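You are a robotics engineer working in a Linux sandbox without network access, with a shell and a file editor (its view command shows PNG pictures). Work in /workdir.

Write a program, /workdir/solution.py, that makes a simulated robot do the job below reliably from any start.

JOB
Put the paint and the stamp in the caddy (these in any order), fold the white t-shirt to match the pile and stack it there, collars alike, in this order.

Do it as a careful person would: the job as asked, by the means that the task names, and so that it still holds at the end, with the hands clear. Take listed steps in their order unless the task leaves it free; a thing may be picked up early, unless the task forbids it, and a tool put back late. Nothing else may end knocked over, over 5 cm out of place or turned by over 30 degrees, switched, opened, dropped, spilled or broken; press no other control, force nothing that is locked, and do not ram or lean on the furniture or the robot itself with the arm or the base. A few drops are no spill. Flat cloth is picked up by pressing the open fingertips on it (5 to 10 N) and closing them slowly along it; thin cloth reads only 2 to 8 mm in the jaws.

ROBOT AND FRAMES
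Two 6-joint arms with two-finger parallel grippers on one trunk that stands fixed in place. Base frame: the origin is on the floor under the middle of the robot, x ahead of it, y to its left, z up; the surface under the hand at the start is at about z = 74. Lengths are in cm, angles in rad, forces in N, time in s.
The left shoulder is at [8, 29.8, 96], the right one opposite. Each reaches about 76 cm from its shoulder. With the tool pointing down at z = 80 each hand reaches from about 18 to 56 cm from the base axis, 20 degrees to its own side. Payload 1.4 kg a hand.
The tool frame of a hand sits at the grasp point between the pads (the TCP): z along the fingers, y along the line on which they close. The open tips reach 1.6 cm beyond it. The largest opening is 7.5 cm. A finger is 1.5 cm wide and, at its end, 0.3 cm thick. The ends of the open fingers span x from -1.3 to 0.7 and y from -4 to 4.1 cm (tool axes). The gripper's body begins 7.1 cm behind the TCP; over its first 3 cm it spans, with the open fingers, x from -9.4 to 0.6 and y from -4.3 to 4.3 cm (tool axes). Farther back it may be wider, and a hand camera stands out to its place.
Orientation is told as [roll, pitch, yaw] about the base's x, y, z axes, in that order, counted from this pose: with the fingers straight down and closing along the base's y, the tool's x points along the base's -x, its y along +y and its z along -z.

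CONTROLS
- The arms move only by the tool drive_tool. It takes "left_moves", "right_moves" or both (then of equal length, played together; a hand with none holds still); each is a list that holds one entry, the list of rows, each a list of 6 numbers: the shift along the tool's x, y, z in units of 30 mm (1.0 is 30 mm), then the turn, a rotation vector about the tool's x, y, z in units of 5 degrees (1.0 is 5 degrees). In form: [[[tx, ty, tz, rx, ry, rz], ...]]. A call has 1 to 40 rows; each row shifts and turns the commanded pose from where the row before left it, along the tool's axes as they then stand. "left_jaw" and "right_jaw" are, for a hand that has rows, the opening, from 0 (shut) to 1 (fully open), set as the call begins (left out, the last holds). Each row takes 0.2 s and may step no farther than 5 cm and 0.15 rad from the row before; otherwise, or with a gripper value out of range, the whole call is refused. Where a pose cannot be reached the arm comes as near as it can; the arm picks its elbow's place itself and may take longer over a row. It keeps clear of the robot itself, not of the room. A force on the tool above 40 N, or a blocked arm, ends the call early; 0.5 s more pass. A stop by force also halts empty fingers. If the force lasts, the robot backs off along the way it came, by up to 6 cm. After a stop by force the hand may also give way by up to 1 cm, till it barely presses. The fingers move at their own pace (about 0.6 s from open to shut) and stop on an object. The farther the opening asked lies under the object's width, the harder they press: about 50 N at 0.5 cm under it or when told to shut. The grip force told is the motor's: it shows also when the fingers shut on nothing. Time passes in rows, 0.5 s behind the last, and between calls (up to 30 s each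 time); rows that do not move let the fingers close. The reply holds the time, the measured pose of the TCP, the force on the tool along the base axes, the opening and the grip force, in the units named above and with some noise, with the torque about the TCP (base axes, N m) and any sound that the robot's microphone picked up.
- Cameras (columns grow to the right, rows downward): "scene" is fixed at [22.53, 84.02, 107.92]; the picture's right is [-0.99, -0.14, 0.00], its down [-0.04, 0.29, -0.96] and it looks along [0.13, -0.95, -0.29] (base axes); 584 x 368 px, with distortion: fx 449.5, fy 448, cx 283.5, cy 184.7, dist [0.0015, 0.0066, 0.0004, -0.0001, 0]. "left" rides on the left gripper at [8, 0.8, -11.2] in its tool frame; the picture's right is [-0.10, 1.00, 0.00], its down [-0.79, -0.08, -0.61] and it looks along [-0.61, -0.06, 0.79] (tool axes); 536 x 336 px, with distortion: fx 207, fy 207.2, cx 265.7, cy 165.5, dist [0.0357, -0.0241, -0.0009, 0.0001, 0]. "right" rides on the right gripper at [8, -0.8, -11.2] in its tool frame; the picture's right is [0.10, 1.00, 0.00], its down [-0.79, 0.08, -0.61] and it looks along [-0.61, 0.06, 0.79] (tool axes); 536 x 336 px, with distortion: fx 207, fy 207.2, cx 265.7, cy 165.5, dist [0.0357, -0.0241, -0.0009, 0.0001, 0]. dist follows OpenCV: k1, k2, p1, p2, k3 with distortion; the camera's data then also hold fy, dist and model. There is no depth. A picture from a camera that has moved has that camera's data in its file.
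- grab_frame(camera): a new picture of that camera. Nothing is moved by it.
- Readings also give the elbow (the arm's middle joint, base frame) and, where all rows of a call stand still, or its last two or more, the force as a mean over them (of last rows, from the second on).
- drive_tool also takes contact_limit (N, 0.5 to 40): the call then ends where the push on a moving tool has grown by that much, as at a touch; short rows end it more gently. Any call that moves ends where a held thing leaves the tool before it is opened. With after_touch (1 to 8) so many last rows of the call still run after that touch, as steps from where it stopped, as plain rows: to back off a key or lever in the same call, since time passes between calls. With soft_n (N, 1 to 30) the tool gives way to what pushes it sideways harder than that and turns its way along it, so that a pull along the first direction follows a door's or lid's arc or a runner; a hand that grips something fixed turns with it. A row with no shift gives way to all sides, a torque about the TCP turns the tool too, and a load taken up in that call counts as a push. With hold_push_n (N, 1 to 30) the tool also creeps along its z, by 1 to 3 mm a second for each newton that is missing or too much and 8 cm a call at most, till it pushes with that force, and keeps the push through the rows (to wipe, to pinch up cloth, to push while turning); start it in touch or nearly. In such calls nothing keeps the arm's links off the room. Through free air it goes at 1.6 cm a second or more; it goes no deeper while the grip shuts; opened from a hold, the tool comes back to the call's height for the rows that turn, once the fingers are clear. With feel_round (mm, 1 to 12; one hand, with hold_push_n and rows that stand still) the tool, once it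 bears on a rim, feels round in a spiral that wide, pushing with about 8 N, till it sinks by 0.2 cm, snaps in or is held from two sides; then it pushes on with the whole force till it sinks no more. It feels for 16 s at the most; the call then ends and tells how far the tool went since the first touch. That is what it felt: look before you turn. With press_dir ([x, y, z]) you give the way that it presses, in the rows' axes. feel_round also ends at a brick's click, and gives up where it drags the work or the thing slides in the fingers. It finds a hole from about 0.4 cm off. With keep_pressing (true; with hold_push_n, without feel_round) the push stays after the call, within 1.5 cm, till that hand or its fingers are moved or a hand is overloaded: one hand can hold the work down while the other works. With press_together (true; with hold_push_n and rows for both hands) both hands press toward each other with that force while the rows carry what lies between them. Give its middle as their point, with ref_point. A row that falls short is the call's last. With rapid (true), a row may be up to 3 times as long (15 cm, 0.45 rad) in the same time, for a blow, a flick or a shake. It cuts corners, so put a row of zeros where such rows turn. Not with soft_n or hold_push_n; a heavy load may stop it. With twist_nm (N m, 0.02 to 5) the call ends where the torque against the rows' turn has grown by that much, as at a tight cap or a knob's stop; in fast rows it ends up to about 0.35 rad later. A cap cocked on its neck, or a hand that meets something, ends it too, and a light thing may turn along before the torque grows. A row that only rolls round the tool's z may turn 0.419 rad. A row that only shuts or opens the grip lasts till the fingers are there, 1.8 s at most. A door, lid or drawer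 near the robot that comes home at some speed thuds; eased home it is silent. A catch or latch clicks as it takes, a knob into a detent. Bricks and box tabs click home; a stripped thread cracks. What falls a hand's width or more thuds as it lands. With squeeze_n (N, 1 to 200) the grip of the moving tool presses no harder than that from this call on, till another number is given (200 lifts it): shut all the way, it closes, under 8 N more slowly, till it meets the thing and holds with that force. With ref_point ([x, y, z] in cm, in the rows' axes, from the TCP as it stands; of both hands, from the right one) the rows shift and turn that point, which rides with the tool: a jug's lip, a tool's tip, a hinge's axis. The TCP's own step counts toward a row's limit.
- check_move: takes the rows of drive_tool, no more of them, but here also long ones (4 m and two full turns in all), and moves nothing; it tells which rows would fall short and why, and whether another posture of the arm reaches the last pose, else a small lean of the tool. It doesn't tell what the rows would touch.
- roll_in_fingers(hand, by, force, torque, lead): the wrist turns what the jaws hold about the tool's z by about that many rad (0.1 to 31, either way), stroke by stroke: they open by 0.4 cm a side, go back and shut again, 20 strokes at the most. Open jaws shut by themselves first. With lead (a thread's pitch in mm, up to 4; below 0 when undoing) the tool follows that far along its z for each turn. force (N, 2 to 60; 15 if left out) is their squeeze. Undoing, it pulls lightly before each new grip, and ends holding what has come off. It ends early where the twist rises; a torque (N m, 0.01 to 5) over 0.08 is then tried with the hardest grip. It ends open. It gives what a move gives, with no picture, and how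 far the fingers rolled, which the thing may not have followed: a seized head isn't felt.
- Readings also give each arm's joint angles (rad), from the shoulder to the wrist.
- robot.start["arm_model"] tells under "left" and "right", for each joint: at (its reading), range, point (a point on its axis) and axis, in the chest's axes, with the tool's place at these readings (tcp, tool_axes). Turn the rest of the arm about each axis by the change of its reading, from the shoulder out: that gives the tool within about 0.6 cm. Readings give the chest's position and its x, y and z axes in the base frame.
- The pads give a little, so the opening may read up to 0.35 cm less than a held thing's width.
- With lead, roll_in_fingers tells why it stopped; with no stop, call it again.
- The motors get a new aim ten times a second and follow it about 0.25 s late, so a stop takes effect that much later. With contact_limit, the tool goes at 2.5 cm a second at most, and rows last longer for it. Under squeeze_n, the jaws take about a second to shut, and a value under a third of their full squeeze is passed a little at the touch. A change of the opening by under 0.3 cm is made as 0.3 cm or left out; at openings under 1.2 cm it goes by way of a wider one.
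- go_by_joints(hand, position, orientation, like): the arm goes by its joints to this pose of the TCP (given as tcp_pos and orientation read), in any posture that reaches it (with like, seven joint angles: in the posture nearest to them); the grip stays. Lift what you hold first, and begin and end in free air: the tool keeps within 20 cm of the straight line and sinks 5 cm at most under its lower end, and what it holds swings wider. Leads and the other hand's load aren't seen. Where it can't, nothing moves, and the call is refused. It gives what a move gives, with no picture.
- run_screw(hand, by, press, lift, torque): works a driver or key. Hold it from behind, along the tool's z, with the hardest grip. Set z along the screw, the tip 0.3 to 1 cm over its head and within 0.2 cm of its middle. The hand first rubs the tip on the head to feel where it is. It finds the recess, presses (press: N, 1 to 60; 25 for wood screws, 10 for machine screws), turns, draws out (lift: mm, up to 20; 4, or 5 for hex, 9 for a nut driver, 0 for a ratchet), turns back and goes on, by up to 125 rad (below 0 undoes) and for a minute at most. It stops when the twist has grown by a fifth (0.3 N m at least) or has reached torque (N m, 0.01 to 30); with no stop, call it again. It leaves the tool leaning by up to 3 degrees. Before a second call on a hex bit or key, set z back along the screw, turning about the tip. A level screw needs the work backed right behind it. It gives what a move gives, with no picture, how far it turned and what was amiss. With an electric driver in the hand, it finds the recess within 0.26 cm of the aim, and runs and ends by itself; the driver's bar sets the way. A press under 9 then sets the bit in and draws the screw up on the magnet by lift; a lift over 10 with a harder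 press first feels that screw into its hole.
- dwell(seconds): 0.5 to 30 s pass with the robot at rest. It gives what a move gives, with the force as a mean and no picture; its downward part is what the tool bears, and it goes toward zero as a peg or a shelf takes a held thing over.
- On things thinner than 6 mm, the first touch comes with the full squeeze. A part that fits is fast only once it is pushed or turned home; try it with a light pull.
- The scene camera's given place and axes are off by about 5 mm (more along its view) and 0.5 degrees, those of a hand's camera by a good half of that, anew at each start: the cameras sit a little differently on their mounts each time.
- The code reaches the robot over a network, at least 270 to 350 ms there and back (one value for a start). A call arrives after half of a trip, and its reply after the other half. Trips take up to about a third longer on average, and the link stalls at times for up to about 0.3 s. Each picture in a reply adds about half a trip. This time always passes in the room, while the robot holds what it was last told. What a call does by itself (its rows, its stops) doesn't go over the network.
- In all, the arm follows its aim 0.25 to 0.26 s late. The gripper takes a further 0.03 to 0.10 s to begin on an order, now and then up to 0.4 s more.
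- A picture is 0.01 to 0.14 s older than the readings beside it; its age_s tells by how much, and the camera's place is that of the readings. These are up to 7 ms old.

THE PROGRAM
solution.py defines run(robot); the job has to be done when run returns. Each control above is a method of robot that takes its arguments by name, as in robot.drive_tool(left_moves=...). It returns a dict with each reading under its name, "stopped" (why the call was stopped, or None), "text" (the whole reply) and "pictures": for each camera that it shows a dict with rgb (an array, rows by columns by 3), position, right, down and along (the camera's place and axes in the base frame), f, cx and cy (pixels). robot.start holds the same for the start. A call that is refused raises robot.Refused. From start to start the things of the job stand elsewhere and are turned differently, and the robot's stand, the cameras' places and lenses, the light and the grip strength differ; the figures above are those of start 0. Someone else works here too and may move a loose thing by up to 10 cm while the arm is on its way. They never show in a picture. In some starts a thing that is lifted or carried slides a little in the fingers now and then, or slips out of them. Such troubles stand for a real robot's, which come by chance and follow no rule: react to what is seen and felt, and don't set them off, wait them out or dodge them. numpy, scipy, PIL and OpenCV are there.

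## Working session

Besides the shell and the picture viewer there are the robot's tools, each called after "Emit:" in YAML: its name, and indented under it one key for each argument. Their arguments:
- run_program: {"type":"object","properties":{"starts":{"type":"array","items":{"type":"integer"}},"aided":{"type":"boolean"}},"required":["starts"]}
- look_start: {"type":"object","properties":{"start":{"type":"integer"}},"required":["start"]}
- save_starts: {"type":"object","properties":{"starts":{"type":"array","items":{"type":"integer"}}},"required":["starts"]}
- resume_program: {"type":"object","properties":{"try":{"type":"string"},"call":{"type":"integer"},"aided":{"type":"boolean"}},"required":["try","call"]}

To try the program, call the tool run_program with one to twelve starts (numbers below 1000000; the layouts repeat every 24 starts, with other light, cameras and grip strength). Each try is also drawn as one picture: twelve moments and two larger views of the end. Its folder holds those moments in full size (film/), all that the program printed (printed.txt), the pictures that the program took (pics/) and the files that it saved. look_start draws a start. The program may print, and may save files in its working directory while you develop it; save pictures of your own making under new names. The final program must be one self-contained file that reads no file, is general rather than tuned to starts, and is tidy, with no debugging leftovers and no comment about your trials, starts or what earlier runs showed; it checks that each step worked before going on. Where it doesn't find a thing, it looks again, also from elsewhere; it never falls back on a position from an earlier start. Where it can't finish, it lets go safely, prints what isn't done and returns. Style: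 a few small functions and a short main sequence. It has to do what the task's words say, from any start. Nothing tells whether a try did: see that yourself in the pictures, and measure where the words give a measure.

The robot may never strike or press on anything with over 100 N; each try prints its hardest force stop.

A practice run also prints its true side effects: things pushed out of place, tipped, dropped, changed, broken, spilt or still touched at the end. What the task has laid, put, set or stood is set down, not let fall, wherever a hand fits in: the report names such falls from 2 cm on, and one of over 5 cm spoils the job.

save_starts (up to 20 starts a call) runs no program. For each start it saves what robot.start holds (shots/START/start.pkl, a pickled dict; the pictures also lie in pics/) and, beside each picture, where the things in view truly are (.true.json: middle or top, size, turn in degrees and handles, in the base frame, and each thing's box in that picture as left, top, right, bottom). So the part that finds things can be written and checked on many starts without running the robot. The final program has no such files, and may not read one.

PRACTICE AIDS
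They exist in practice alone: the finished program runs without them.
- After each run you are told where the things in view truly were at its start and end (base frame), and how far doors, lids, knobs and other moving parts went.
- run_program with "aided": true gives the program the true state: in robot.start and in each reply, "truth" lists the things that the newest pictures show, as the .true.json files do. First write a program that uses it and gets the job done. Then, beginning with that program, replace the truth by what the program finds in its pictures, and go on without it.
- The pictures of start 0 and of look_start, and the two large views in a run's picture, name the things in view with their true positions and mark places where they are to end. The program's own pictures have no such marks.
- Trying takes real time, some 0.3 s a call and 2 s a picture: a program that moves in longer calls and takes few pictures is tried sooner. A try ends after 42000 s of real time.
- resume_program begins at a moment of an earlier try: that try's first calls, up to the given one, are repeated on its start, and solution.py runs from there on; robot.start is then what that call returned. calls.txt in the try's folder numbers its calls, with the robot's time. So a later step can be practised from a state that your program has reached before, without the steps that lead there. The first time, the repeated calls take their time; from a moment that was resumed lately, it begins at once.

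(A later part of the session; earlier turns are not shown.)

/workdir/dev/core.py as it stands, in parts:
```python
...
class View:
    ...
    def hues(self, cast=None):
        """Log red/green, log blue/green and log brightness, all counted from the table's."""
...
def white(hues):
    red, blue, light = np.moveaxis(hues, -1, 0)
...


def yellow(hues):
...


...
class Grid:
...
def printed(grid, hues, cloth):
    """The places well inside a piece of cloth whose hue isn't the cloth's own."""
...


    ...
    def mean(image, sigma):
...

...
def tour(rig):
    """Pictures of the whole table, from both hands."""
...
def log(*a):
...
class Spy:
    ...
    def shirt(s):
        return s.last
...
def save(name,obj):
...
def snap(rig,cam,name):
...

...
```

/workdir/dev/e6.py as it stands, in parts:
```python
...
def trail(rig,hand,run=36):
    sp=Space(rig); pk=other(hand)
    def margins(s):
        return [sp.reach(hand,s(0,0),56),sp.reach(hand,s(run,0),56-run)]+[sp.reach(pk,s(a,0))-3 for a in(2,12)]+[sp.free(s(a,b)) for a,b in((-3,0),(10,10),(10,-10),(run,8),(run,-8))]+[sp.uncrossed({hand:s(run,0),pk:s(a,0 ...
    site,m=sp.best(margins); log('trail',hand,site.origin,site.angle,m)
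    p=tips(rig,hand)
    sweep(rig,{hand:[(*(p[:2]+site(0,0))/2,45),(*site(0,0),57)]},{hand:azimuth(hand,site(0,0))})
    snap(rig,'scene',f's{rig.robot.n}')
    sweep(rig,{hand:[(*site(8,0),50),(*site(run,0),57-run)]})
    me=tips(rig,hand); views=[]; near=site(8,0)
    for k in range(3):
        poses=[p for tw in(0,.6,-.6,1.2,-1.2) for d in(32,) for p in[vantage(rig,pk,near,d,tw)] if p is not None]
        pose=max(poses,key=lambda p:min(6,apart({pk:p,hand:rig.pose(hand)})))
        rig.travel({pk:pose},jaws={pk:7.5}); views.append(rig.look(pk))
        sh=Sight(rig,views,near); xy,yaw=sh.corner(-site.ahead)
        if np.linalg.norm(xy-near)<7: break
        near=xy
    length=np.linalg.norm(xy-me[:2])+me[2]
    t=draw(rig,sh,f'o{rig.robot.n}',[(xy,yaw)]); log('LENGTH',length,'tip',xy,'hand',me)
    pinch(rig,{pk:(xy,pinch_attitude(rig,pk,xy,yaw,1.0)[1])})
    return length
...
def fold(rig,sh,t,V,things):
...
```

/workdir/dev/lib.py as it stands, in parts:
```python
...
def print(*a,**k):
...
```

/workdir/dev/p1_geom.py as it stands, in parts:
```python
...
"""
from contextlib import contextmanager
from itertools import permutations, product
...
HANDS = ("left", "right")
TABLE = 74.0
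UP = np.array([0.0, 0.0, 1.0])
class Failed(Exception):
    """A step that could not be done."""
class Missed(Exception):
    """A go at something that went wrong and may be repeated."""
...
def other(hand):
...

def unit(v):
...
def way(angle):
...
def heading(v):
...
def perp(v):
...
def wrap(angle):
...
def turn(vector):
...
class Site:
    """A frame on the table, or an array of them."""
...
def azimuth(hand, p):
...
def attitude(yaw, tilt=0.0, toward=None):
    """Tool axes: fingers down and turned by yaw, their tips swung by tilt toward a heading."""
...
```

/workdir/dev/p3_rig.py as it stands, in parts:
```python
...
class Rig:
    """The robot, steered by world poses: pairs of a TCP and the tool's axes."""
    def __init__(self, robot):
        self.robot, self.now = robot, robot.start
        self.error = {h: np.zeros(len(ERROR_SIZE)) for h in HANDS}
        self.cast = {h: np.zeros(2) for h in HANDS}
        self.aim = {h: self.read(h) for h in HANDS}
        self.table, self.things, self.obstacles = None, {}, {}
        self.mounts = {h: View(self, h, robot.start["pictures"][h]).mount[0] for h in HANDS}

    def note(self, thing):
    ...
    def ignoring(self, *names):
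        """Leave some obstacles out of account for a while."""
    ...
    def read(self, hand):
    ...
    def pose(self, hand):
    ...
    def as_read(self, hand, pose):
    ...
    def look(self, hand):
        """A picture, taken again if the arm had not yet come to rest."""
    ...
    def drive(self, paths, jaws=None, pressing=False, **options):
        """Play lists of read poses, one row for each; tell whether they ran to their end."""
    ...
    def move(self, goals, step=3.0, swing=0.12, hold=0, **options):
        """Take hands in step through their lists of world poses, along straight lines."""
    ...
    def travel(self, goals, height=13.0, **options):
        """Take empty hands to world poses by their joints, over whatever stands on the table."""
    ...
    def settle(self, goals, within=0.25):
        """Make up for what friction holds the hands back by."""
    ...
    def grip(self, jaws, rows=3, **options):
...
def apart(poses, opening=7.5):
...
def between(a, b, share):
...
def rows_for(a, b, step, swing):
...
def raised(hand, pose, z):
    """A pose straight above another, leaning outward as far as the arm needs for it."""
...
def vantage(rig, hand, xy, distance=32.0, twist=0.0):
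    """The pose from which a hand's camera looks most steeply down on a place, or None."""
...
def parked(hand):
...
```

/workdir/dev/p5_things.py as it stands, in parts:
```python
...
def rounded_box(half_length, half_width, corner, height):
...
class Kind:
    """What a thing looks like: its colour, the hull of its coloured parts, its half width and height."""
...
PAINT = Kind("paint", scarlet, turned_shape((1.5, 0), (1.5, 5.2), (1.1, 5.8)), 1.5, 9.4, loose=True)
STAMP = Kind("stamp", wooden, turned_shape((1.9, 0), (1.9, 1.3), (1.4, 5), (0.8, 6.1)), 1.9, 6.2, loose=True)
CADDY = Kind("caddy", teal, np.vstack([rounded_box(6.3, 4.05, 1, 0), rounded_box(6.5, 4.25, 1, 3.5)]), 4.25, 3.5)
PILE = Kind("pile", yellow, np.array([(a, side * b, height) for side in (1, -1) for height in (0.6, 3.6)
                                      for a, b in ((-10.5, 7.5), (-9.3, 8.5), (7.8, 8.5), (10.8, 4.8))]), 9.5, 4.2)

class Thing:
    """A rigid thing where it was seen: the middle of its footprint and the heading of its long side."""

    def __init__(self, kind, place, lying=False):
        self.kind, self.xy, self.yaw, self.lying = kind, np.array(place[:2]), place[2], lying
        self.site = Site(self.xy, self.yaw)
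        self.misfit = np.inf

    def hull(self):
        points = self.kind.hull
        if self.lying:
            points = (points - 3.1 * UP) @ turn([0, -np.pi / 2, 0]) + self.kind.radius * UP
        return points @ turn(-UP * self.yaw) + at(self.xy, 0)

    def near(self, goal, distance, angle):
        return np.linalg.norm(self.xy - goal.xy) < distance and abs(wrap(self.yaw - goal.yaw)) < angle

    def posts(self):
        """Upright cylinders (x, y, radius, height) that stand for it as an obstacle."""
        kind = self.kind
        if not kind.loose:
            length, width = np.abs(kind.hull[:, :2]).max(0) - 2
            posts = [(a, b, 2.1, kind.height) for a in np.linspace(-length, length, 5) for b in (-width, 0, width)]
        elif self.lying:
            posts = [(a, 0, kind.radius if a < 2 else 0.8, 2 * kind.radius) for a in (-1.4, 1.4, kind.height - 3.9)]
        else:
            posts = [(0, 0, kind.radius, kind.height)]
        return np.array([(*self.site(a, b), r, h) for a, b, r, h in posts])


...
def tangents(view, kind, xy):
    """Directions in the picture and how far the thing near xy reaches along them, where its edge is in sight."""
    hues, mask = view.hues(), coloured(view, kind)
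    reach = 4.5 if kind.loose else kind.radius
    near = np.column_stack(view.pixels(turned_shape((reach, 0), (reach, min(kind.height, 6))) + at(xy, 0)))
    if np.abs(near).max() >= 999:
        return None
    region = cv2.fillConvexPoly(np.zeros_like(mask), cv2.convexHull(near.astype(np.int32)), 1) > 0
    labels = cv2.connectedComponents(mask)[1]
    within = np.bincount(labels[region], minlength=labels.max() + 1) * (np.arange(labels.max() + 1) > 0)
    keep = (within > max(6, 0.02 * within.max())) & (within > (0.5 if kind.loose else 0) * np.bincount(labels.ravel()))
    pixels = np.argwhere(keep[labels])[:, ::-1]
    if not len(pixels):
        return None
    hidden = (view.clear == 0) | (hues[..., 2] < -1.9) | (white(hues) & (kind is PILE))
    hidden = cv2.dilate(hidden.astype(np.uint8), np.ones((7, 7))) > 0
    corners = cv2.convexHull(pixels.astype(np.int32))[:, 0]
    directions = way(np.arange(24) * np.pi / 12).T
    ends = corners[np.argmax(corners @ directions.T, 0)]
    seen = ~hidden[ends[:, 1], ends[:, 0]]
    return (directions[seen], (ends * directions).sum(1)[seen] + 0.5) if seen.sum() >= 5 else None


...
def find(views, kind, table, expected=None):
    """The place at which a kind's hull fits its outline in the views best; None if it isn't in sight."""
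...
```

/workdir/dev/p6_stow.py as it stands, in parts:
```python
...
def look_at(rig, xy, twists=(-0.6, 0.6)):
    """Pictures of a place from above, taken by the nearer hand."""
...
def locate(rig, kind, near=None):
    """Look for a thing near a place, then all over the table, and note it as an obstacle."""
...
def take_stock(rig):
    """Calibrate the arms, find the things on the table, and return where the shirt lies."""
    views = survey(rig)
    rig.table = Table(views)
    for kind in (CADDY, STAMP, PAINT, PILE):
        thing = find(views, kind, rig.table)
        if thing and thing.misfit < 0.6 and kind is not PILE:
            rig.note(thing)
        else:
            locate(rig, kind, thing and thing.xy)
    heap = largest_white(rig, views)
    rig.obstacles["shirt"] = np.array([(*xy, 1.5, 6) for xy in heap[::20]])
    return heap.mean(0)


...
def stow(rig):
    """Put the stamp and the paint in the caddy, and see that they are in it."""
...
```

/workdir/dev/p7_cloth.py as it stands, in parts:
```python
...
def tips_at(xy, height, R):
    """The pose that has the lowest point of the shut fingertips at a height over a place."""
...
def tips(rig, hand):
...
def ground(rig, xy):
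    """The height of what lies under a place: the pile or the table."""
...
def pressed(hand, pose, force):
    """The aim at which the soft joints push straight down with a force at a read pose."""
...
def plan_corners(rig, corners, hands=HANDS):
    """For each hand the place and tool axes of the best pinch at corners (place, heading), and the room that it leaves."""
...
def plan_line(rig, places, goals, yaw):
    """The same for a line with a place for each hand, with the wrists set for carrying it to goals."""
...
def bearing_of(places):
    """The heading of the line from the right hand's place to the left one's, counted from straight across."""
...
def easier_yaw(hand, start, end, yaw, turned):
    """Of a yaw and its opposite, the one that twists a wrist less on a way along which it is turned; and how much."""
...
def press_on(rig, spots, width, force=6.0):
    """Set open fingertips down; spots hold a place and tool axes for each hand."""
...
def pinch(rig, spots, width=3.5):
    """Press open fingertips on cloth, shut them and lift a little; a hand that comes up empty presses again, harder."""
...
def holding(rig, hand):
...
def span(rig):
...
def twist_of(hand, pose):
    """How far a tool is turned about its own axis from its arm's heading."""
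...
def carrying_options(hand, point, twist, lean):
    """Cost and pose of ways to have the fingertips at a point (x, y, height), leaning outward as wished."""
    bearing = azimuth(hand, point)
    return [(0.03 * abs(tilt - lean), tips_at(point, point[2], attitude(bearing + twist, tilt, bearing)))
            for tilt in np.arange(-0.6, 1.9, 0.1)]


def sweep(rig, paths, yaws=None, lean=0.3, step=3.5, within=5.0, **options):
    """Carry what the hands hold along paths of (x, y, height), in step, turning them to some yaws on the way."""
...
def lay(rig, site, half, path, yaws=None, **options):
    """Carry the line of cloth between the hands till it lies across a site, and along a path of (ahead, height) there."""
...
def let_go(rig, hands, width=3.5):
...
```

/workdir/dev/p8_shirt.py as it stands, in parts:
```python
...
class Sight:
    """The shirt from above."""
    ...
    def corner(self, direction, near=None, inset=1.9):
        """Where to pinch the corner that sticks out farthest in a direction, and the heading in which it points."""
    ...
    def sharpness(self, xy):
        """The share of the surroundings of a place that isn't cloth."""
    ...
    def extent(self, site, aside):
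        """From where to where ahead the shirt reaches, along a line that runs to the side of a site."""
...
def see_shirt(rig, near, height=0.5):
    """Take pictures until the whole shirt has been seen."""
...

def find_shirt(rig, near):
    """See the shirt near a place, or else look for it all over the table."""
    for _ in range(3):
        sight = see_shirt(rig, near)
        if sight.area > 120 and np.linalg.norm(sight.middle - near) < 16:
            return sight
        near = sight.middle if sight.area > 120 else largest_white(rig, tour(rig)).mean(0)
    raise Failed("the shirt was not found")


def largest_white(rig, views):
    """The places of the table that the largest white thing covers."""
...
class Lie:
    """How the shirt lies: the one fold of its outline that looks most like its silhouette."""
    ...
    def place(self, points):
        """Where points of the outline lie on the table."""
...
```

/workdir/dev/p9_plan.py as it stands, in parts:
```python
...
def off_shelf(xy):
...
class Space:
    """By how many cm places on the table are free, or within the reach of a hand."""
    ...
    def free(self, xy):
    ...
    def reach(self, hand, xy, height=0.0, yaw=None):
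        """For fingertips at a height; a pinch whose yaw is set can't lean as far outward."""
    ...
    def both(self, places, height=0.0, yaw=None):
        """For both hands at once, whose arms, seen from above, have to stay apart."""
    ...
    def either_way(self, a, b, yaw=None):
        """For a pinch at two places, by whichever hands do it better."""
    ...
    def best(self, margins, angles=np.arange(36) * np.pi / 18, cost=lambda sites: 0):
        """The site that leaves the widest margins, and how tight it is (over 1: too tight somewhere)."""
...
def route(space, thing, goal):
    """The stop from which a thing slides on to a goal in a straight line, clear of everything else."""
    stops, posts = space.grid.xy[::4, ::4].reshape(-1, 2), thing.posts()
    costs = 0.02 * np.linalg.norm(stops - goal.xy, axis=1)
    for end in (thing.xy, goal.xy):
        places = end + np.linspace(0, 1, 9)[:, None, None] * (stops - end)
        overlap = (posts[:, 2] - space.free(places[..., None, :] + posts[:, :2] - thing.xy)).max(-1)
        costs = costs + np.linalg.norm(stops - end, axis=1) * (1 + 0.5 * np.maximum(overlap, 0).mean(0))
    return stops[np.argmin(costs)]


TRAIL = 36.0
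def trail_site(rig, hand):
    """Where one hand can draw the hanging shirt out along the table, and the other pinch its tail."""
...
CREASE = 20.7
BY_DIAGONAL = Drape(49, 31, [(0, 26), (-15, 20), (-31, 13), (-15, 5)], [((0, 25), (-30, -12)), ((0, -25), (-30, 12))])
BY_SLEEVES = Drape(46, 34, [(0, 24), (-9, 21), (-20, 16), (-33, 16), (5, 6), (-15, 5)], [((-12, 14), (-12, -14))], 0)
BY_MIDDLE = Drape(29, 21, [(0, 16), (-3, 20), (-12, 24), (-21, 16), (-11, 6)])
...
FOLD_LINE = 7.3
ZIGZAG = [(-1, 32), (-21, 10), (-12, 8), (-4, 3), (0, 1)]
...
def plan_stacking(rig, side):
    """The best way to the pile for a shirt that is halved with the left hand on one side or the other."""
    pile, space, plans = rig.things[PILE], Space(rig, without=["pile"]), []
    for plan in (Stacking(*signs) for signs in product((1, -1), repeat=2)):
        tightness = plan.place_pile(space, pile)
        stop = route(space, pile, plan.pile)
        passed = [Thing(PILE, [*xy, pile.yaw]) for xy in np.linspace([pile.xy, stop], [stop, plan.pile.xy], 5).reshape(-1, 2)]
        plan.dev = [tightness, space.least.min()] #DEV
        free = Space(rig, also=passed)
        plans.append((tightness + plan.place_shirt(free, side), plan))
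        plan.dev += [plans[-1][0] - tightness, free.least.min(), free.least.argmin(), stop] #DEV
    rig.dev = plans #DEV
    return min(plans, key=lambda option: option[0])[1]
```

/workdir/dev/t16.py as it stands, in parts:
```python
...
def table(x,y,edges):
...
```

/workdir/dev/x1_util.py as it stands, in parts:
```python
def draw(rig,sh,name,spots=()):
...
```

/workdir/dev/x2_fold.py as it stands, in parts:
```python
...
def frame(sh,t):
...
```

View /workdir/dev/v.png

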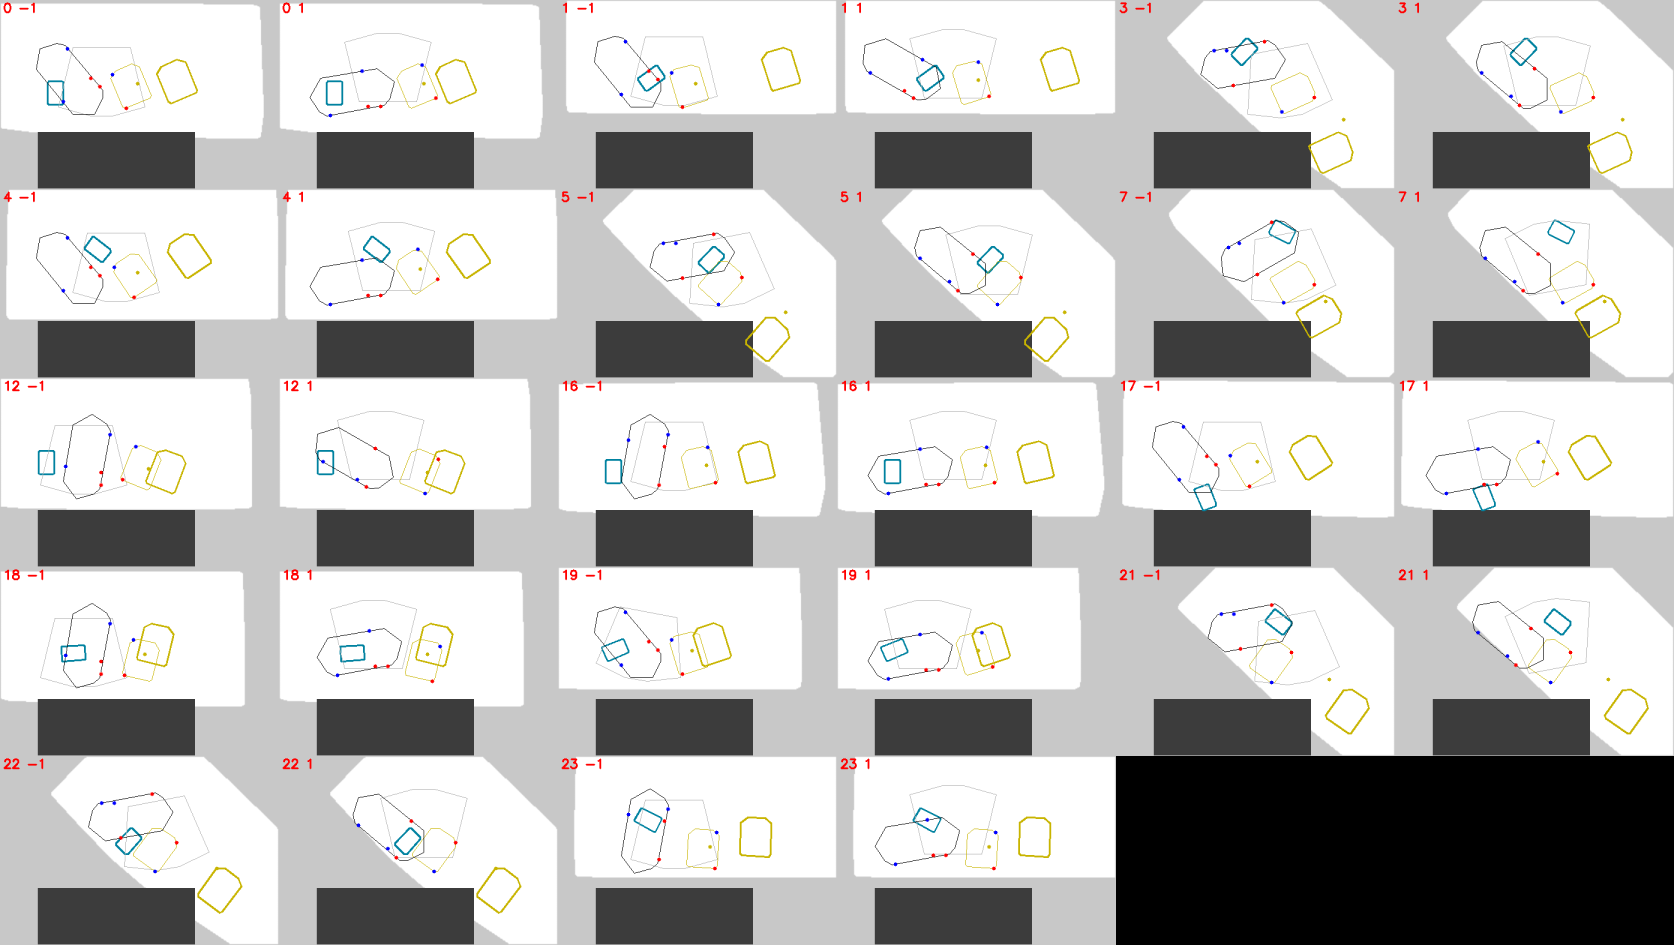

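```bash
cd /workdir/dev; python3 - <<'E'
def sub(f,a,b):
    s=open(f).read(); assert s.count(a)==1,(f,a,s.count(a)); open(f,'w').write(s.replace(a,b))
sub('p1_geom.py','from contextlib import contextmanager','from contextlib import contextmanager, suppress')
sub('p3_rig.py','self.table, self.things, self.obstacles = None, {}, {}','self.table, self.shirt, self.things, self.obstacles = None, None, {}, {}')
sub('p6_stow.py','''    """Calibrate the arms, find the things on the table, and return where the shirt lies."""''','''    """Calibrate the arms and find what is on the table."""''')
sub('p6_stow.py','''    rig.obstacles["shirt"] = np.array([(*xy, 1.5, 6) for xy in heap[::20]])
    return heap.mean(0)
''','''    rig.shirt, rig.obstacles["shirt"] = heap.mean(0), np.array([(*xy, 1.5, 6) for xy in heap[::20]])
''')
sub('p5_things.py','''

class Thing:''','''STACK = Kind("pile", lambda hues: yellow(hues) | white(hues), np.vstack([PILE.hull, rounded_box(10.8, 9.5, 2, 5.8)]), 9.5, 8.0)


class Thing:''')
sub('p5_things.py','''    hidden = (view.clear == 0) | (hues[..., 2] < -1.9) | (white(hues) & (kind is PILE))''','''    hidden = (view.clear == 0) | (hues[..., 2] < -1.9) | (white(hues) & (kind is PILE))''')
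sub('p7_cloth.py','''    return [(0.03 * abs(tilt - lean), tips_at(point, point[2], attitude(bearing + twist, tilt, bearing)))
            for tilt in np.arange(-0.6, 1.9, 0.1)]
''','''    return [(0.03 * abs(tilt - lean) + 0.15 * abs(roll),
             tips_at(point, point[2], turn(np.r_[way(bearing), 0] * roll) @ attitude(bearing + twist, tilt, bearing)))
            for tilt in np.arange(-0.6, 1.9, 0.1) for roll in (0, -0.3, 0.3)]
''')
sub('p8_shirt.py','''def find_shirt(rig, near):
    """See the shirt near a place, or else look for it all over the table."""
    for _ in range(3):
        sight = see_shirt(rig, near)
        if sight.area > 120 and np.linalg.norm(sight.middle - near) < 16:
            return sight
        near = sight.middle if sight.area > 120 else largest_white(rig, tour(rig)).mean(0)
''','''def find_shirt(rig):
    """See the shirt where it was left, or else look for it all over the table."""
    for _ in range(3):
        near, sight = rig.shirt, see_shirt(rig, rig.shirt)
        rig.shirt = sight.middle if sight.area > 120 else largest_white(rig, tour(rig)).mean(0)
        if sight.area > 120 and np.linalg.norm(sight.middle - near) < 16:
            return sight
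''')
sub('p9_plan.py','''        stop = route(space, pile, plan.pile)
        passed = [Thing(PILE, [*xy, pile.yaw]) for xy in np.linspace([pile.xy, stop], [stop, plan.pile.xy], 5).reshape(-1, 2)]
''','''        plan.passed = route(space, pile, plan.pile)
''')
sub('p9_plan.py','also=passed)','also=plan.passed)')
sub('p9_plan.py',', free.least.argmin(), stop] #DEV',', free.least.argmin(), plan.passed[3].xy] #DEV')
sub('p9_plan.py','''    """The stop from which a thing slides on to a goal in a straight line, clear of everything else."""''','''    """A thing at seven places on its way to a goal; the way keeps clear of everything else, with a bend at the fourth."""''')
sub('p9_plan.py','''    return stops[np.argmin(costs)]
''','''    bend = stops[np.argmin(costs)]
    places = np.vstack([np.linspace(thing.xy, bend, 4), np.linspace(bend, goal.xy, 4)[1:]])
    gone = np.cumsum(np.r_[0, np.linalg.norm(np.diff(places, axis=0), axis=1) + 1e-6])
    return [Thing(thing.kind, [*xy, thing.yaw + s / gone[-1] * wrap(goal.yaw - thing.yaw)]) for xy, s in zip(places, gone)]
''')
sub('p9_plan.py','''    stops, posts = space.grid.xy[::4, ::4].reshape(-1, 2), thing.posts()''','''    stops, posts = np.vstack([goal.xy, space.grid.xy[::4, ::4].reshape(-1, 2)]), thing.posts()''')
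E
cat > pa_move.py <<'E'


# ---------------------------------------------------------------- moving the caddy and the pile aside, and back

LOAD = ("caddy", "stamp", "paint")


def parking(rig):
    """A place at which the caddy is out of the way of the folding."""
    caddy, used = rig.things[CADDY], []
    with rig.ignoring(*LOAD, "shirt"):
        for side in (1, -1):
            plan, cuffs = plan_stacking(rig, side), BY_SLEEVES.site(Space(rig), side)[0]
            used += [cuffs(*p) for p in BY_SLEEVES.outline] + [plan.crease(*p) for p in BY_MIDDLE.outline]
            used += [post[:2] for pile in plan.passed for post in pile.posts()]
    space, used, options = Space(rig, without=LOAD), cKDTree(used), []
    if used.query(caddy.xy)[0] > 14:
        return caddy
    for hand in HANDS:
        site, tightness = space.best(lambda s: [used.query(s.origin)[0] - 15, space.free(s.origin) - 7, space.reach(hand, s.origin) - 8],
                                     [0.0], lambda s: 0.01 * np.linalg.norm(s.origin - caddy.xy, axis=1))
        yaw = caddy.yaw + azimuth(hand, site.origin) - azimuth(hand, caddy.xy)
        options.append((tightness + np.exp(-space.reach(hand, caddy.xy)), Thing(CADDY, [*site.origin, yaw])))
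    return min(options, key=lambda option: option[0])[1]


def plan_slide(rig, thing, goal, holds, height, width, moving):
    """The hand and the poses that slide a thing to a goal with the most room, by one of some holds (ahead, aside, yaw)."""
    way_there, plans = route(Space(rig, without=moving), thing, goal), []
    for hand, (ahead, aside, yaw), tilt in product(HANDS, holds, np.arange(-0.1, 0.75, 0.1)):
        poses = [tips_at(t.site(ahead, aside), height, attitude(t.yaw + yaw, tilt)) for t in way_there]
        with rig.ignoring(*moving):
            room = min(rig.room(hand, pose, width) for pose in poses[::3])
        with rig.ignoring(thing.kind.name):
            room_at_start = rig.room(hand, poses[0], width)
        effort = 0.02 * (abs(tilt - 0.2) + abs(twist_of(hand, poses[3])) + 0.3 * abs(ahead))
        plans.append((3 * min(room, 0.1) + min(room_at_start, 0.05) - effort, hand, poses))
    log('plan_slide', *[(round(p[0], 2), p[1], p[2][0][0], p[2][0][1][:, 2], p[2][3][0], p[2][-1][0]) for p in [max(plans, key=lambda plan: plan[0])]]) #DEV
    return max(plans, key=lambda plan: plan[0])[1:]


def slide_caddy(rig, goal):
    """Take the caddy by the middle of a long wall and slide it, till it stands at a goal."""
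    for attempt in range(4):
        caddy = rig.things[CADDY]
        goal = Thing(CADDY, [*goal.xy, caddy.yaw + wrap(2 * (goal.yaw - caddy.yaw)) / 2]) if attempt else goal
        if caddy.near(goal, 2.5, 0.25):
            return
        hand, poses = plan_slide(rig, caddy, goal, list(product((-1.5, 0, 1.5), (-4.15, 4.15), (0, np.pi))), 1.8, 2.6, LOAD)
        p, R = poses[0]
        rig.travel({hand: (p + 10 * UP, R), other(hand): parked(other(hand))}, jaws={hand: 2.6})
        rig.settle({hand: (p + 10 * UP, R)})
        if rig.move({hand: [(p + 3 * UP, R), (p, R)]}, step=1.5):
            rig.grip({hand: 0}, rows=4, squeeze_n=15)
            rig.move({hand: [(q + 0.2 * UP, Q) for q, Q in poses[1:]]}, step=1.5, swing=0.06)
        rig.grip({hand: 2.6}, squeeze_n=200)
        p, R = rig.pose(hand)
        rig.move({hand: [raised(hand, (p, R), p[2] + rise) for rise in (4, 11)]}, step=2)
        see_caddy(rig, goal.xy)
    raise Failed("the caddy could not be moved")


def see_caddy(rig, near):
    near = locate(rig, CADDY, near).xy
    for kind in (STAMP, PAINT):
        locate(rig, kind, near)


def drag_pile(rig, goal):
    """Press on the bare pile and draw it along, till it lies at a goal."""
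    for _ in range(4):
        pile = rig.things[PILE]
        if pile.near(goal, 2.0, 0.2):
            return
        beyond = Thing(PILE, [*(goal.xy + 1.2 * unit(goal.xy - pile.xy)), goal.yaw])
        hand, poses = plan_slide(rig, pile, beyond, [(0, 0, k * np.pi / 6) for k in range(12)], PILE.height, 7.5, ["pile"])
        press_on(rig, {hand: (pile.xy, poses[0][1])}, 7.5)
        rows = [between(a, b, share) for a, b in zip(poses, poses[1:]) for share in np.linspace(0, 1, 1 + rows_for(a, b, 1.3, 0.1))[1:]]
        rig.drive({hand: [pressed(hand, rig.as_read(hand, pose), 6.0) for pose in rows]}, pressing=True)
        rig.aim[hand] = rig.read(hand)
        let_go(rig, [hand], 7.5)
        locate(rig, PILE, goal.xy)
    raise Failed("the pile could not be moved")


def strokes(stack, shift, turned):
    """Pushes on the sides of the stack that help to shift and turn it: the side's frame, where to touch it and the stroke."""
    for k in range(4):
        side, (depth, width) = Site(stack.xy, stack.yaw + k * np.pi / 2), (11.0, 9.0)[::(-1) ** k]
        slant = np.clip(wrap(heading(shift) - side.angle), -0.45, 0.45)
        length = min(shift @ way(side.angle + slant), 10.0)
        if length > 0.7:
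            lever = np.clip(110 * turned / length, -5, 5)
            aside = np.clip(-(lever + depth * np.sin(slant)) / np.cos(slant), 3.5 - width, width - 3.5)
            yield side, side(-depth, aside), length * way(side.angle + slant)


def push_stack(rig, stack, shift, turned):
    """One push with shut fingertips low on the stack's side, the fingers leaning away from it; returns the stroke."""
    plans = []
    for side, touch, stroke in strokes(stack, shift, turned):
        for hand, askew, lean in product(HANDS, np.linspace(-1.6, 1.6, 9), (0.3, 0.15, 0.0)):
            R = attitude(side.angle + np.pi + askew, lean + 0.3 * abs(np.sin(askew)), side.angle)
            poses = [tips_at(xy, 0.8, R) for xy in (touch - 3.5 * side.ahead, touch - side.ahead, touch + stroke - 0.3 * side.ahead)]
            with rig.ignoring("pile"):
                room = min(rig.room(hand, pose, 0.0) for pose in poses[::2])
            gain = 1 - np.linalg.norm(shift - stroke) / np.linalg.norm(shift)
            plans.append((gain + 20 * min(room, 0.03) + min(room, 0.1) + 0.3 * lean - 0.02 * abs(askew), hand, poses, stroke))
    _, hand, (start, touch, end), stroke = max(plans, key=lambda plan: plan[0])
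    log('push', round(_, 2), hand, touch[0], touch[1][:, 2], 'stroke', stroke, 'shift', shift, 'turn', round(turned, 2)) #DEV
    rig.travel({hand: raised(hand, start, TABLE + 13), other(hand): parked(other(hand))}, jaws={hand: 0})
    rig.move({hand: [start]}, step=2.5)
    rig.settle({hand: start}, 0.4)
    rig.move({hand: [touch, end]}, step=1.3)
    back = end[0] + start[0] - touch[0], end[1]
    rig.move({hand: [back, raised(hand, back, TABLE + 13)]})
    return stroke


def see_stack(rig, expected):
    for twists in ((0.0,), (-0.7, 0.7), (-1.3, 0, 1.3)):
        stack = find(look_at(rig, expected.xy, twists), STACK, rig.table, expected)
        log('see_stack', stack and (stack.xy, round(np.degrees(stack.yaw)), stack.misfit), 'TRUE', [(t['centre'], t['yaw'] + 90) for t in rig.robot.truth or [] if 'yellow' in t['name']]) #DEV
        if stack and stack.misfit < 0.8:
            return rig.note(stack)
    raise Failed("the pile was not found again")


def resting_place(home):
    """The pile's old place, or one so near it that it will do, at which the shirt on it stays off the robot's shelf."""
    def cost(place):
        room = off_shelf(Thing(STACK, [*home.xy, home.yaw] + place).posts()[:, :2]).min() - 2.6
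        return np.linalg.norm(place[:2]) + 10 * abs(place[2]) - 5 * min(room, 0)

    places = [np.r_[r * way(a), yaw] for r in np.arange(0, 3.7, 0.6) for a in np.arange(0, 6.2, 0.3) for yaw in (-0.2, 0, 0.2)]
    return Thing(STACK, [*home.xy, home.yaw] + min(places, key=cost))


def push_home(rig, home):
    """Push the pile, with the shirt on it, back to where it lay."""
    pile, goal = rig.things[PILE], resting_place(home)
    stack = see_stack(rig, Thing(STACK, [*pile.xy, pile.yaw]))
    goal = Thing(STACK, [*(goal.xy + stack.xy - pile.xy), goal.yaw + wrap(stack.yaw - pile.yaw)])
    space = Space(rig, without=["pile"])
    for _ in range(24):
        slack = max(4.6 - np.linalg.norm(resting_place(home).xy - home.xy), 0.9)
        if stack.near(goal, min(slack, 2.5), 0.3):
            return
        bend = route(space, stack, goal)[3].xy
        shift = (bend if np.linalg.norm(bend - stack.xy) > 3 else goal.xy) - stack.xy
        stroke = push_stack(rig, stack, shift, wrap(goal.yaw - stack.yaw))
        stack = see_stack(rig, Thing(STACK, [*(stack.xy + stroke), stack.yaw]))
    raise Failed("the pile is not back in its place")
E
cat > pb_fold.py <<'E'


# ---------------------------------------------------------------- opening the shirt out

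def put_down(rig):
    """Lay down what cloth the hands hold, let go and take them away."""
    carrying = [h for h in HANDS if holding(rig, h) and tips(rig, h)[2] > 8][:1]
    for hand in sorted(HANDS, key=carrying.count):
        if hand in carrying:
            site = trail_site(rig, hand)
            rig.shirt = site(15, 0)
            with suppress(Missed):
                sweep(rig, {hand: [(*site(4, 0), 48), (*site(26, 0), 3)]})
        let_go(rig, [hand])
        rig.travel({hand: parked(hand)})


def take_corner(rig, sight, attempt):
    """Pinch a corner of the shirt that sticks out and is easy to reach; return the hand that has it."""
    corners = [sight.corner(way(attempt + k * np.pi / 3)) for k in range(6)]
    plans = [(*plan_corners(rig, [corner]), sight.sharpness(corner[0])) for corner in corners]
    spots = max(plans, key=lambda plan: 5 * min(plan[1], 0.08) + plan[2])[0]
    pinch(rig, spots)
    return next(iter(spots))


def take_tail(rig, hand):
    """Lift the shirt by one hand and draw it out; the other hand pinches what hung lowest.  Returns how far apart they hold it."""
    site, picker, views = trail_site(rig, hand), other(hand), []
    rig.shirt = near = site(8, 0)
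    rig.travel({picker: parked(picker)}, jaws={picker: 7.5})
    sweep(rig, {hand: [(*(tips(rig, hand)[:2] + site.origin) / 2, 45), (*site.origin, 57)]}, {hand: azimuth(hand, site.origin)}, hold=2)
    sweep(rig, {hand: [(*near, 50), (*site(TRAIL, 0), 57 - TRAIL)]})
    for _ in range(3):
        poses = [pose for twist in (0, 0.6, -0.6, 1.2, -1.2) if (pose := vantage(rig, picker, near, twist=twist))]
        if not poses:
            raise Missed("the shirt's tail is out of sight")
        rig.travel({picker: max(poses, key=lambda pose: min(6, apart({picker: pose, hand: rig.pose(hand)})))})
        views.append(rig.look(picker))
        tail, before = Sight(rig, views, near).corner(-site.ahead), near
        near = tail[0]
        if np.linalg.norm(near - before) < 7:
            break
    length = np.linalg.norm(near - tips(rig, hand)[:2]) + tips(rig, hand)[2]
    log('LENGTH', length) #DEV
    pinch(rig, plan_corners(rig, [tail], [picker])[0])
    return length


def spread(rig, drape, sides):
    """Hang the shirt between the hands, widen them till it is taut, and lay it out."""
    space = Space(rig)
    (site, _), side = min(((drape.site(space, side), side) for side in sides), key=lambda option: option[0][1])
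    log('spread', site.origin, round(site.angle, 2), side, _) #DEV
    rig.shirt = site(-drape.length / 2, 0)
    yaws = {h: easier_yaw(h, xy, xy, heading(unit(xy - site.origin) + site.ahead), 0)[0] for h, xy in site.ends(0, 20 * side).items()}
    for width in np.arange(np.clip(span(rig), drape.width - 10, drape.width - 6), 58, 3.5):
        lay(rig, site, side * width / 2, drape.path[:1], yaws, within=9)
        log('gap', width, span(rig)) #DEV
        if width - span(rig) > 2.6:
            break
    lay(rig, site, side * (span(rig) + 0.5) / 2, drape.path[1:], yaws)
    let_go(rig, HANDS)


def lay_by_diagonal(rig, sight, attempt):
    """From any heap to a shirt that lies folded once: what hangs lowest, twice over, are a sleeve and the far hem corner."""
    hand = take_corner(rig, sight, attempt)
    for enough in (47, 40, 0):
        if take_tail(rig, hand) > enough:
            break
        let_go(rig, [hand])
        hand = other(hand)
    spread(rig, BY_DIAGONAL, (1, -1))


def lay_by_sleeves(rig, lie, spots):
    """Take both sleeves and lay the shirt out with its face up."""
    facing = np.sign(perp(lie.upward) @ (spots["left"][0] - spots["right"][0]))
    pinch(rig, spots)
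    spread(rig, BY_SLEEVES, [facing if lie.face_up else -facing])


def open_out(rig):
    """Handle the shirt till it lies open with its face up; return its sight and its frame."""
    by_sleeves = 0
    for attempt in range(16):
        sight = find_shirt(rig)
        lie = Lie(sight)
        body, cuffs = lie.body(), lie.cuffs()
        spots, room = plan_corners(rig, cuffs) if cuffs else (None, -1)
        log('LIE', attempt, round(lie.likeness, 2), 'face', lie.face_up, 'body', bool(body), 'cuffs', bool(cuffs), round(room, 2)); draw(rig, sight, f'o{rig.robot.n}', cuffs or ()) #DEV
        if body and lie.face_up and Space(rig).either_way(body(CREASE, 14), body(CREASE, -14), body.angle) > -3:
            return sight, body
        by_sleeves = by_sleeves + 1 if room > -0.02 and by_sleeves < 4 else 0
        try:
            if by_sleeves:
                lay_by_sleeves(rig, lie, spots)
            else:
                lay_by_diagonal(rig, sight, attempt)
        except Missed as trouble: #DEV
            log('MISSED', trouble); put_down(rig) #DEV
        except Missed:
            put_down(rig)
    raise Failed("the shirt could not be opened out")


# ---------------------------------------------------------------- folding and stacking

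def lift_line(rig, places, pull, path):
    """Raise the pinched line, pulled a little taut, along a path of (shift, height); return half its length."""
    middle = (places["left"] + places["right"]) / 2
    sweep(rig, {h: [(*(xy + pull * unit(xy - middle) + shift), height) for shift, height in path] for h, xy in places.items()},
          lean=0.1, pressing=True)
    return np.linalg.norm(places["left"] - middle) + pull


def fold_in_half(rig, sight, body):
    """Pinch a ridge across the open shirt and lay it down with the chest on top; return the plan for the rest."""
    across, space = Site(body(CREASE, 0), body.angle + np.pi / 2), Space(rig)
    low, high = sight.extent(across, 1.5)
    ends = {facing: dict(zip(HANDS, [across(high - 1.3, 0), across(low + 1.3, 0)][::facing])) for facing in (1, -1)}
    side = -max(ends, key=lambda facing: space.both(ends[facing], 0, body.angle))
    plan = plan_stacking(rig, side)
    log('PLAN side', side, 'held', plan.side, 'collar', plan.collar, 'pile', plan.pile.xy, 'crease', plan.crease.origin, plan.crease.angle, plan.dev) #DEV
    pinch(rig, plan_line(rig, ends[-side], plan.crease.ends(0, 14 * side), body.angle)[0], 3.6)
    half = side * lift_line(rig, ends[-side], 0.6, [(0, 13), (0, 25)])
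    rig.shirt = plan.crease(-11, 0)
    lay(rig, plan.crease, half, BY_MIDDLE.path[:1], lean=0.1, hold=3)
    lay(rig, plan.crease, half, BY_MIDDLE.path[1:], lean=0.1, step=2.5)
    let_go(rig, HANDS, 2.4)
    return plan


def fold_line(rig, plan):
    """Look at the halved shirt; return the places at which the hands take it for the last fold."""
    sight, site, asides = see_shirt(rig, rig.shirt, 1.0), plan.crease, np.arange(-11, 12, 2.0)
    for _ in range(2):
        slope, offset = np.polyfit(asides, [sight.extent(site, b)[1] for b in asides], 1)
        site = Site(site(offset, 0), site.angle - np.arctan(slope))
        edges = sight.extent(Site(site.origin, site.angle + np.pi / 2), 2)
        site = Site(site(0, np.mean(edges)), site.angle)
    depths, mark = [-sight.extent(site, b)[0] for b in (-7, 0, 7)], printed(sight.grid, sight.hues, sight.mask)
    aside = -FOLD_LINE * plan.side
    ends = [site(ahead, aside) for ahead in sight.extent(site, aside) + np.array([1.0, -1.0])]
    log('HALVED', site.origin, site.angle, 'depths', np.array(depths), 'edges', np.array(edges), 'print', len(mark), len(mark) and site.local(mark.mean(0)), 'area', sight.area); draw(rig, sight, f'h{rig.robot.n}', [(e, site.angle + np.pi / 2) for e in ends]) #DEV
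    if min(depths) < 19.5 or max(depths) > 24.5 or len(mark) < 50:
        raise Missed("the halves don't lie on each other")
    return dict(zip(HANDS, ends[::plan.collar]))


def fold_onto_pile(rig, plan, places):
    """Lift the halved shirt along a line beside its middle, and lay it on the pile so that both sides go under."""
    rim, line = plan.rim(rig.things[PILE].site), Site(np.zeros(2), bearing_of(places))
    outward = line.ahead * np.sign(plan.half)
    spots, room = plan_line(rig, places, rim.ends(0, plan.half), line.angle)
    log('fold pinch', room) #DEV
    pinch(rig, spots, 4.6)
    half = np.sign(plan.half) * lift_line(rig, places, 0.3, [(-6 * outward, 16), (0, 31), (0, 37)])
    path, rig.shirt = np.array(ZIGZAG) + [0, PILE.height], rig.things[PILE].xy
    lay(rig, rim, half, path[:1], lean=0.1, hold=5)
    film(rig) #DEV
    lay(rig, rim, half, path[1:2], lean=0.1, step=3)
    film(rig) #DEV
    lay(rig, rim, half, path[2:], lean=0.1, step=2.5)
    film(rig) #DEV
    let_go(rig, HANDS, 2.6)


def lies_neatly(rig):
    """Whether the shirt covers the pile evenly, in its size and with its print showing in the middle."""
    pile = rig.things[PILE]
    sight = Sight(rig, look_at(rig, pile.xy), pile.xy, PILE.height + 1.5)
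    if sight.area < 250:
        return False
    local, mark = pile.site.local(sight.cells), printed(sight.grid, sight.hues, sight.mask)
    low, high = np.percentile(local, (2, 98), axis=0) / 0.96
    log('PACKET', low, high, 'out', low - local.min(0), local.max(0) - high, 'print', len(mark), len(mark) and pile.site.local(mark.mean(0)), 'area', sight.area, 'pile', pile.xy, pile.yaw); draw(rig, sight, f'k{rig.robot.n}'); film(rig) #DEV
    return True


def clear_pile(rig, home):
    """Take the shirt off the pile if it lies there, and draw the pile out of the way again."""
    sight = find_shirt(rig)
    if any(ground(rig, xy) for xy in sight.cells[::50]):
        with suppress(Missed):
            hand = take_corner(rig, sight, 0)
            sweep(rig, {hand: [(*tips(rig, hand)[:2], 45)]})
        put_down(rig)
    locate(rig, PILE, rig.things[PILE].xy)
    drag_pile(rig, home)


def fold_and_stack(rig, home):
    """Fold the shirt onto the pile, which is drawn within the reach of both hands for it."""
    del rig.obstacles["shirt"]
    for tries_left in (3, 2, 1, 0):
        try:
            plan = fold_in_half(rig, *open_out(rig))
            places = fold_line(rig, plan)
            drag_pile(rig, plan.pile)
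            fold_onto_pile(rig, plan, places)
            if lies_neatly(rig):
                return
        except Missed as trouble: #DEV
            log('MISSED', trouble); put_down(rig) #DEV
        except Missed:
            put_down(rig)
        if tries_left and not rig.things[PILE].near(home, 2.0, 0.2):
            clear_pile(rig, home)
    raise Failed("the shirt is not folded neatly on the pile")
E
cat > pc_main.py <<'E'


# ---------------------------------------------------------------- the job

def make_room(rig):
    slide_caddy(rig, parking(rig))


def return_pile(rig, home):
    if not rig.things[PILE].near(home, 3.0, 0.25):
        (push_home if ground(rig, rig.shirt) else drag_pile)(rig, home)


def return_caddy(rig, home):
    see_caddy(rig, rig.things[CADDY].xy)
    slide_caddy(rig, home)
    stow(rig)


def done(rig, step, *arguments):
    """Take a step; if it can't be done, say so and let go safely."""
    try:
        step(rig, *arguments)
        return True
    except (Failed, Missed, rig.robot.Refused) as trouble:
        print(f"Not done ({step.__name__}): {trouble}")
        put_down(rig)
        return False


def run(robot):
    robot = Spy(robot) #DEV
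    rig = Rig(robot)
    robot.rig = rig #DEV
    if done(rig, take_stock) and done(rig, stow):
        pile, caddy = rig.things[PILE], rig.things[CADDY]
        rig.homes = pile, caddy; save('stowed', (rig, [], None)) #DEV
        done(rig, make_room)
        done(rig, fold_and_stack, pile)
        done(rig, return_pile, pile)
        done(rig, return_caddy, caddy)
    else:
        print("Not done: the shirt is not folded")
    rig.travel({h: parked(h) for h in HANDS}, jaws={h: 7.5 for h in HANDS})
E
cat >> x1_util.py <<'E'
def film(rig):
    snap(rig,'scene',f's{rig.robot.n}'); t=rig.robot.shirt(); log('FILM',t and (t['own_corners'],t['neck'],t['top_z']))
E
: > x2_fold.py; ./build.sh
```

```text
(no output)
```

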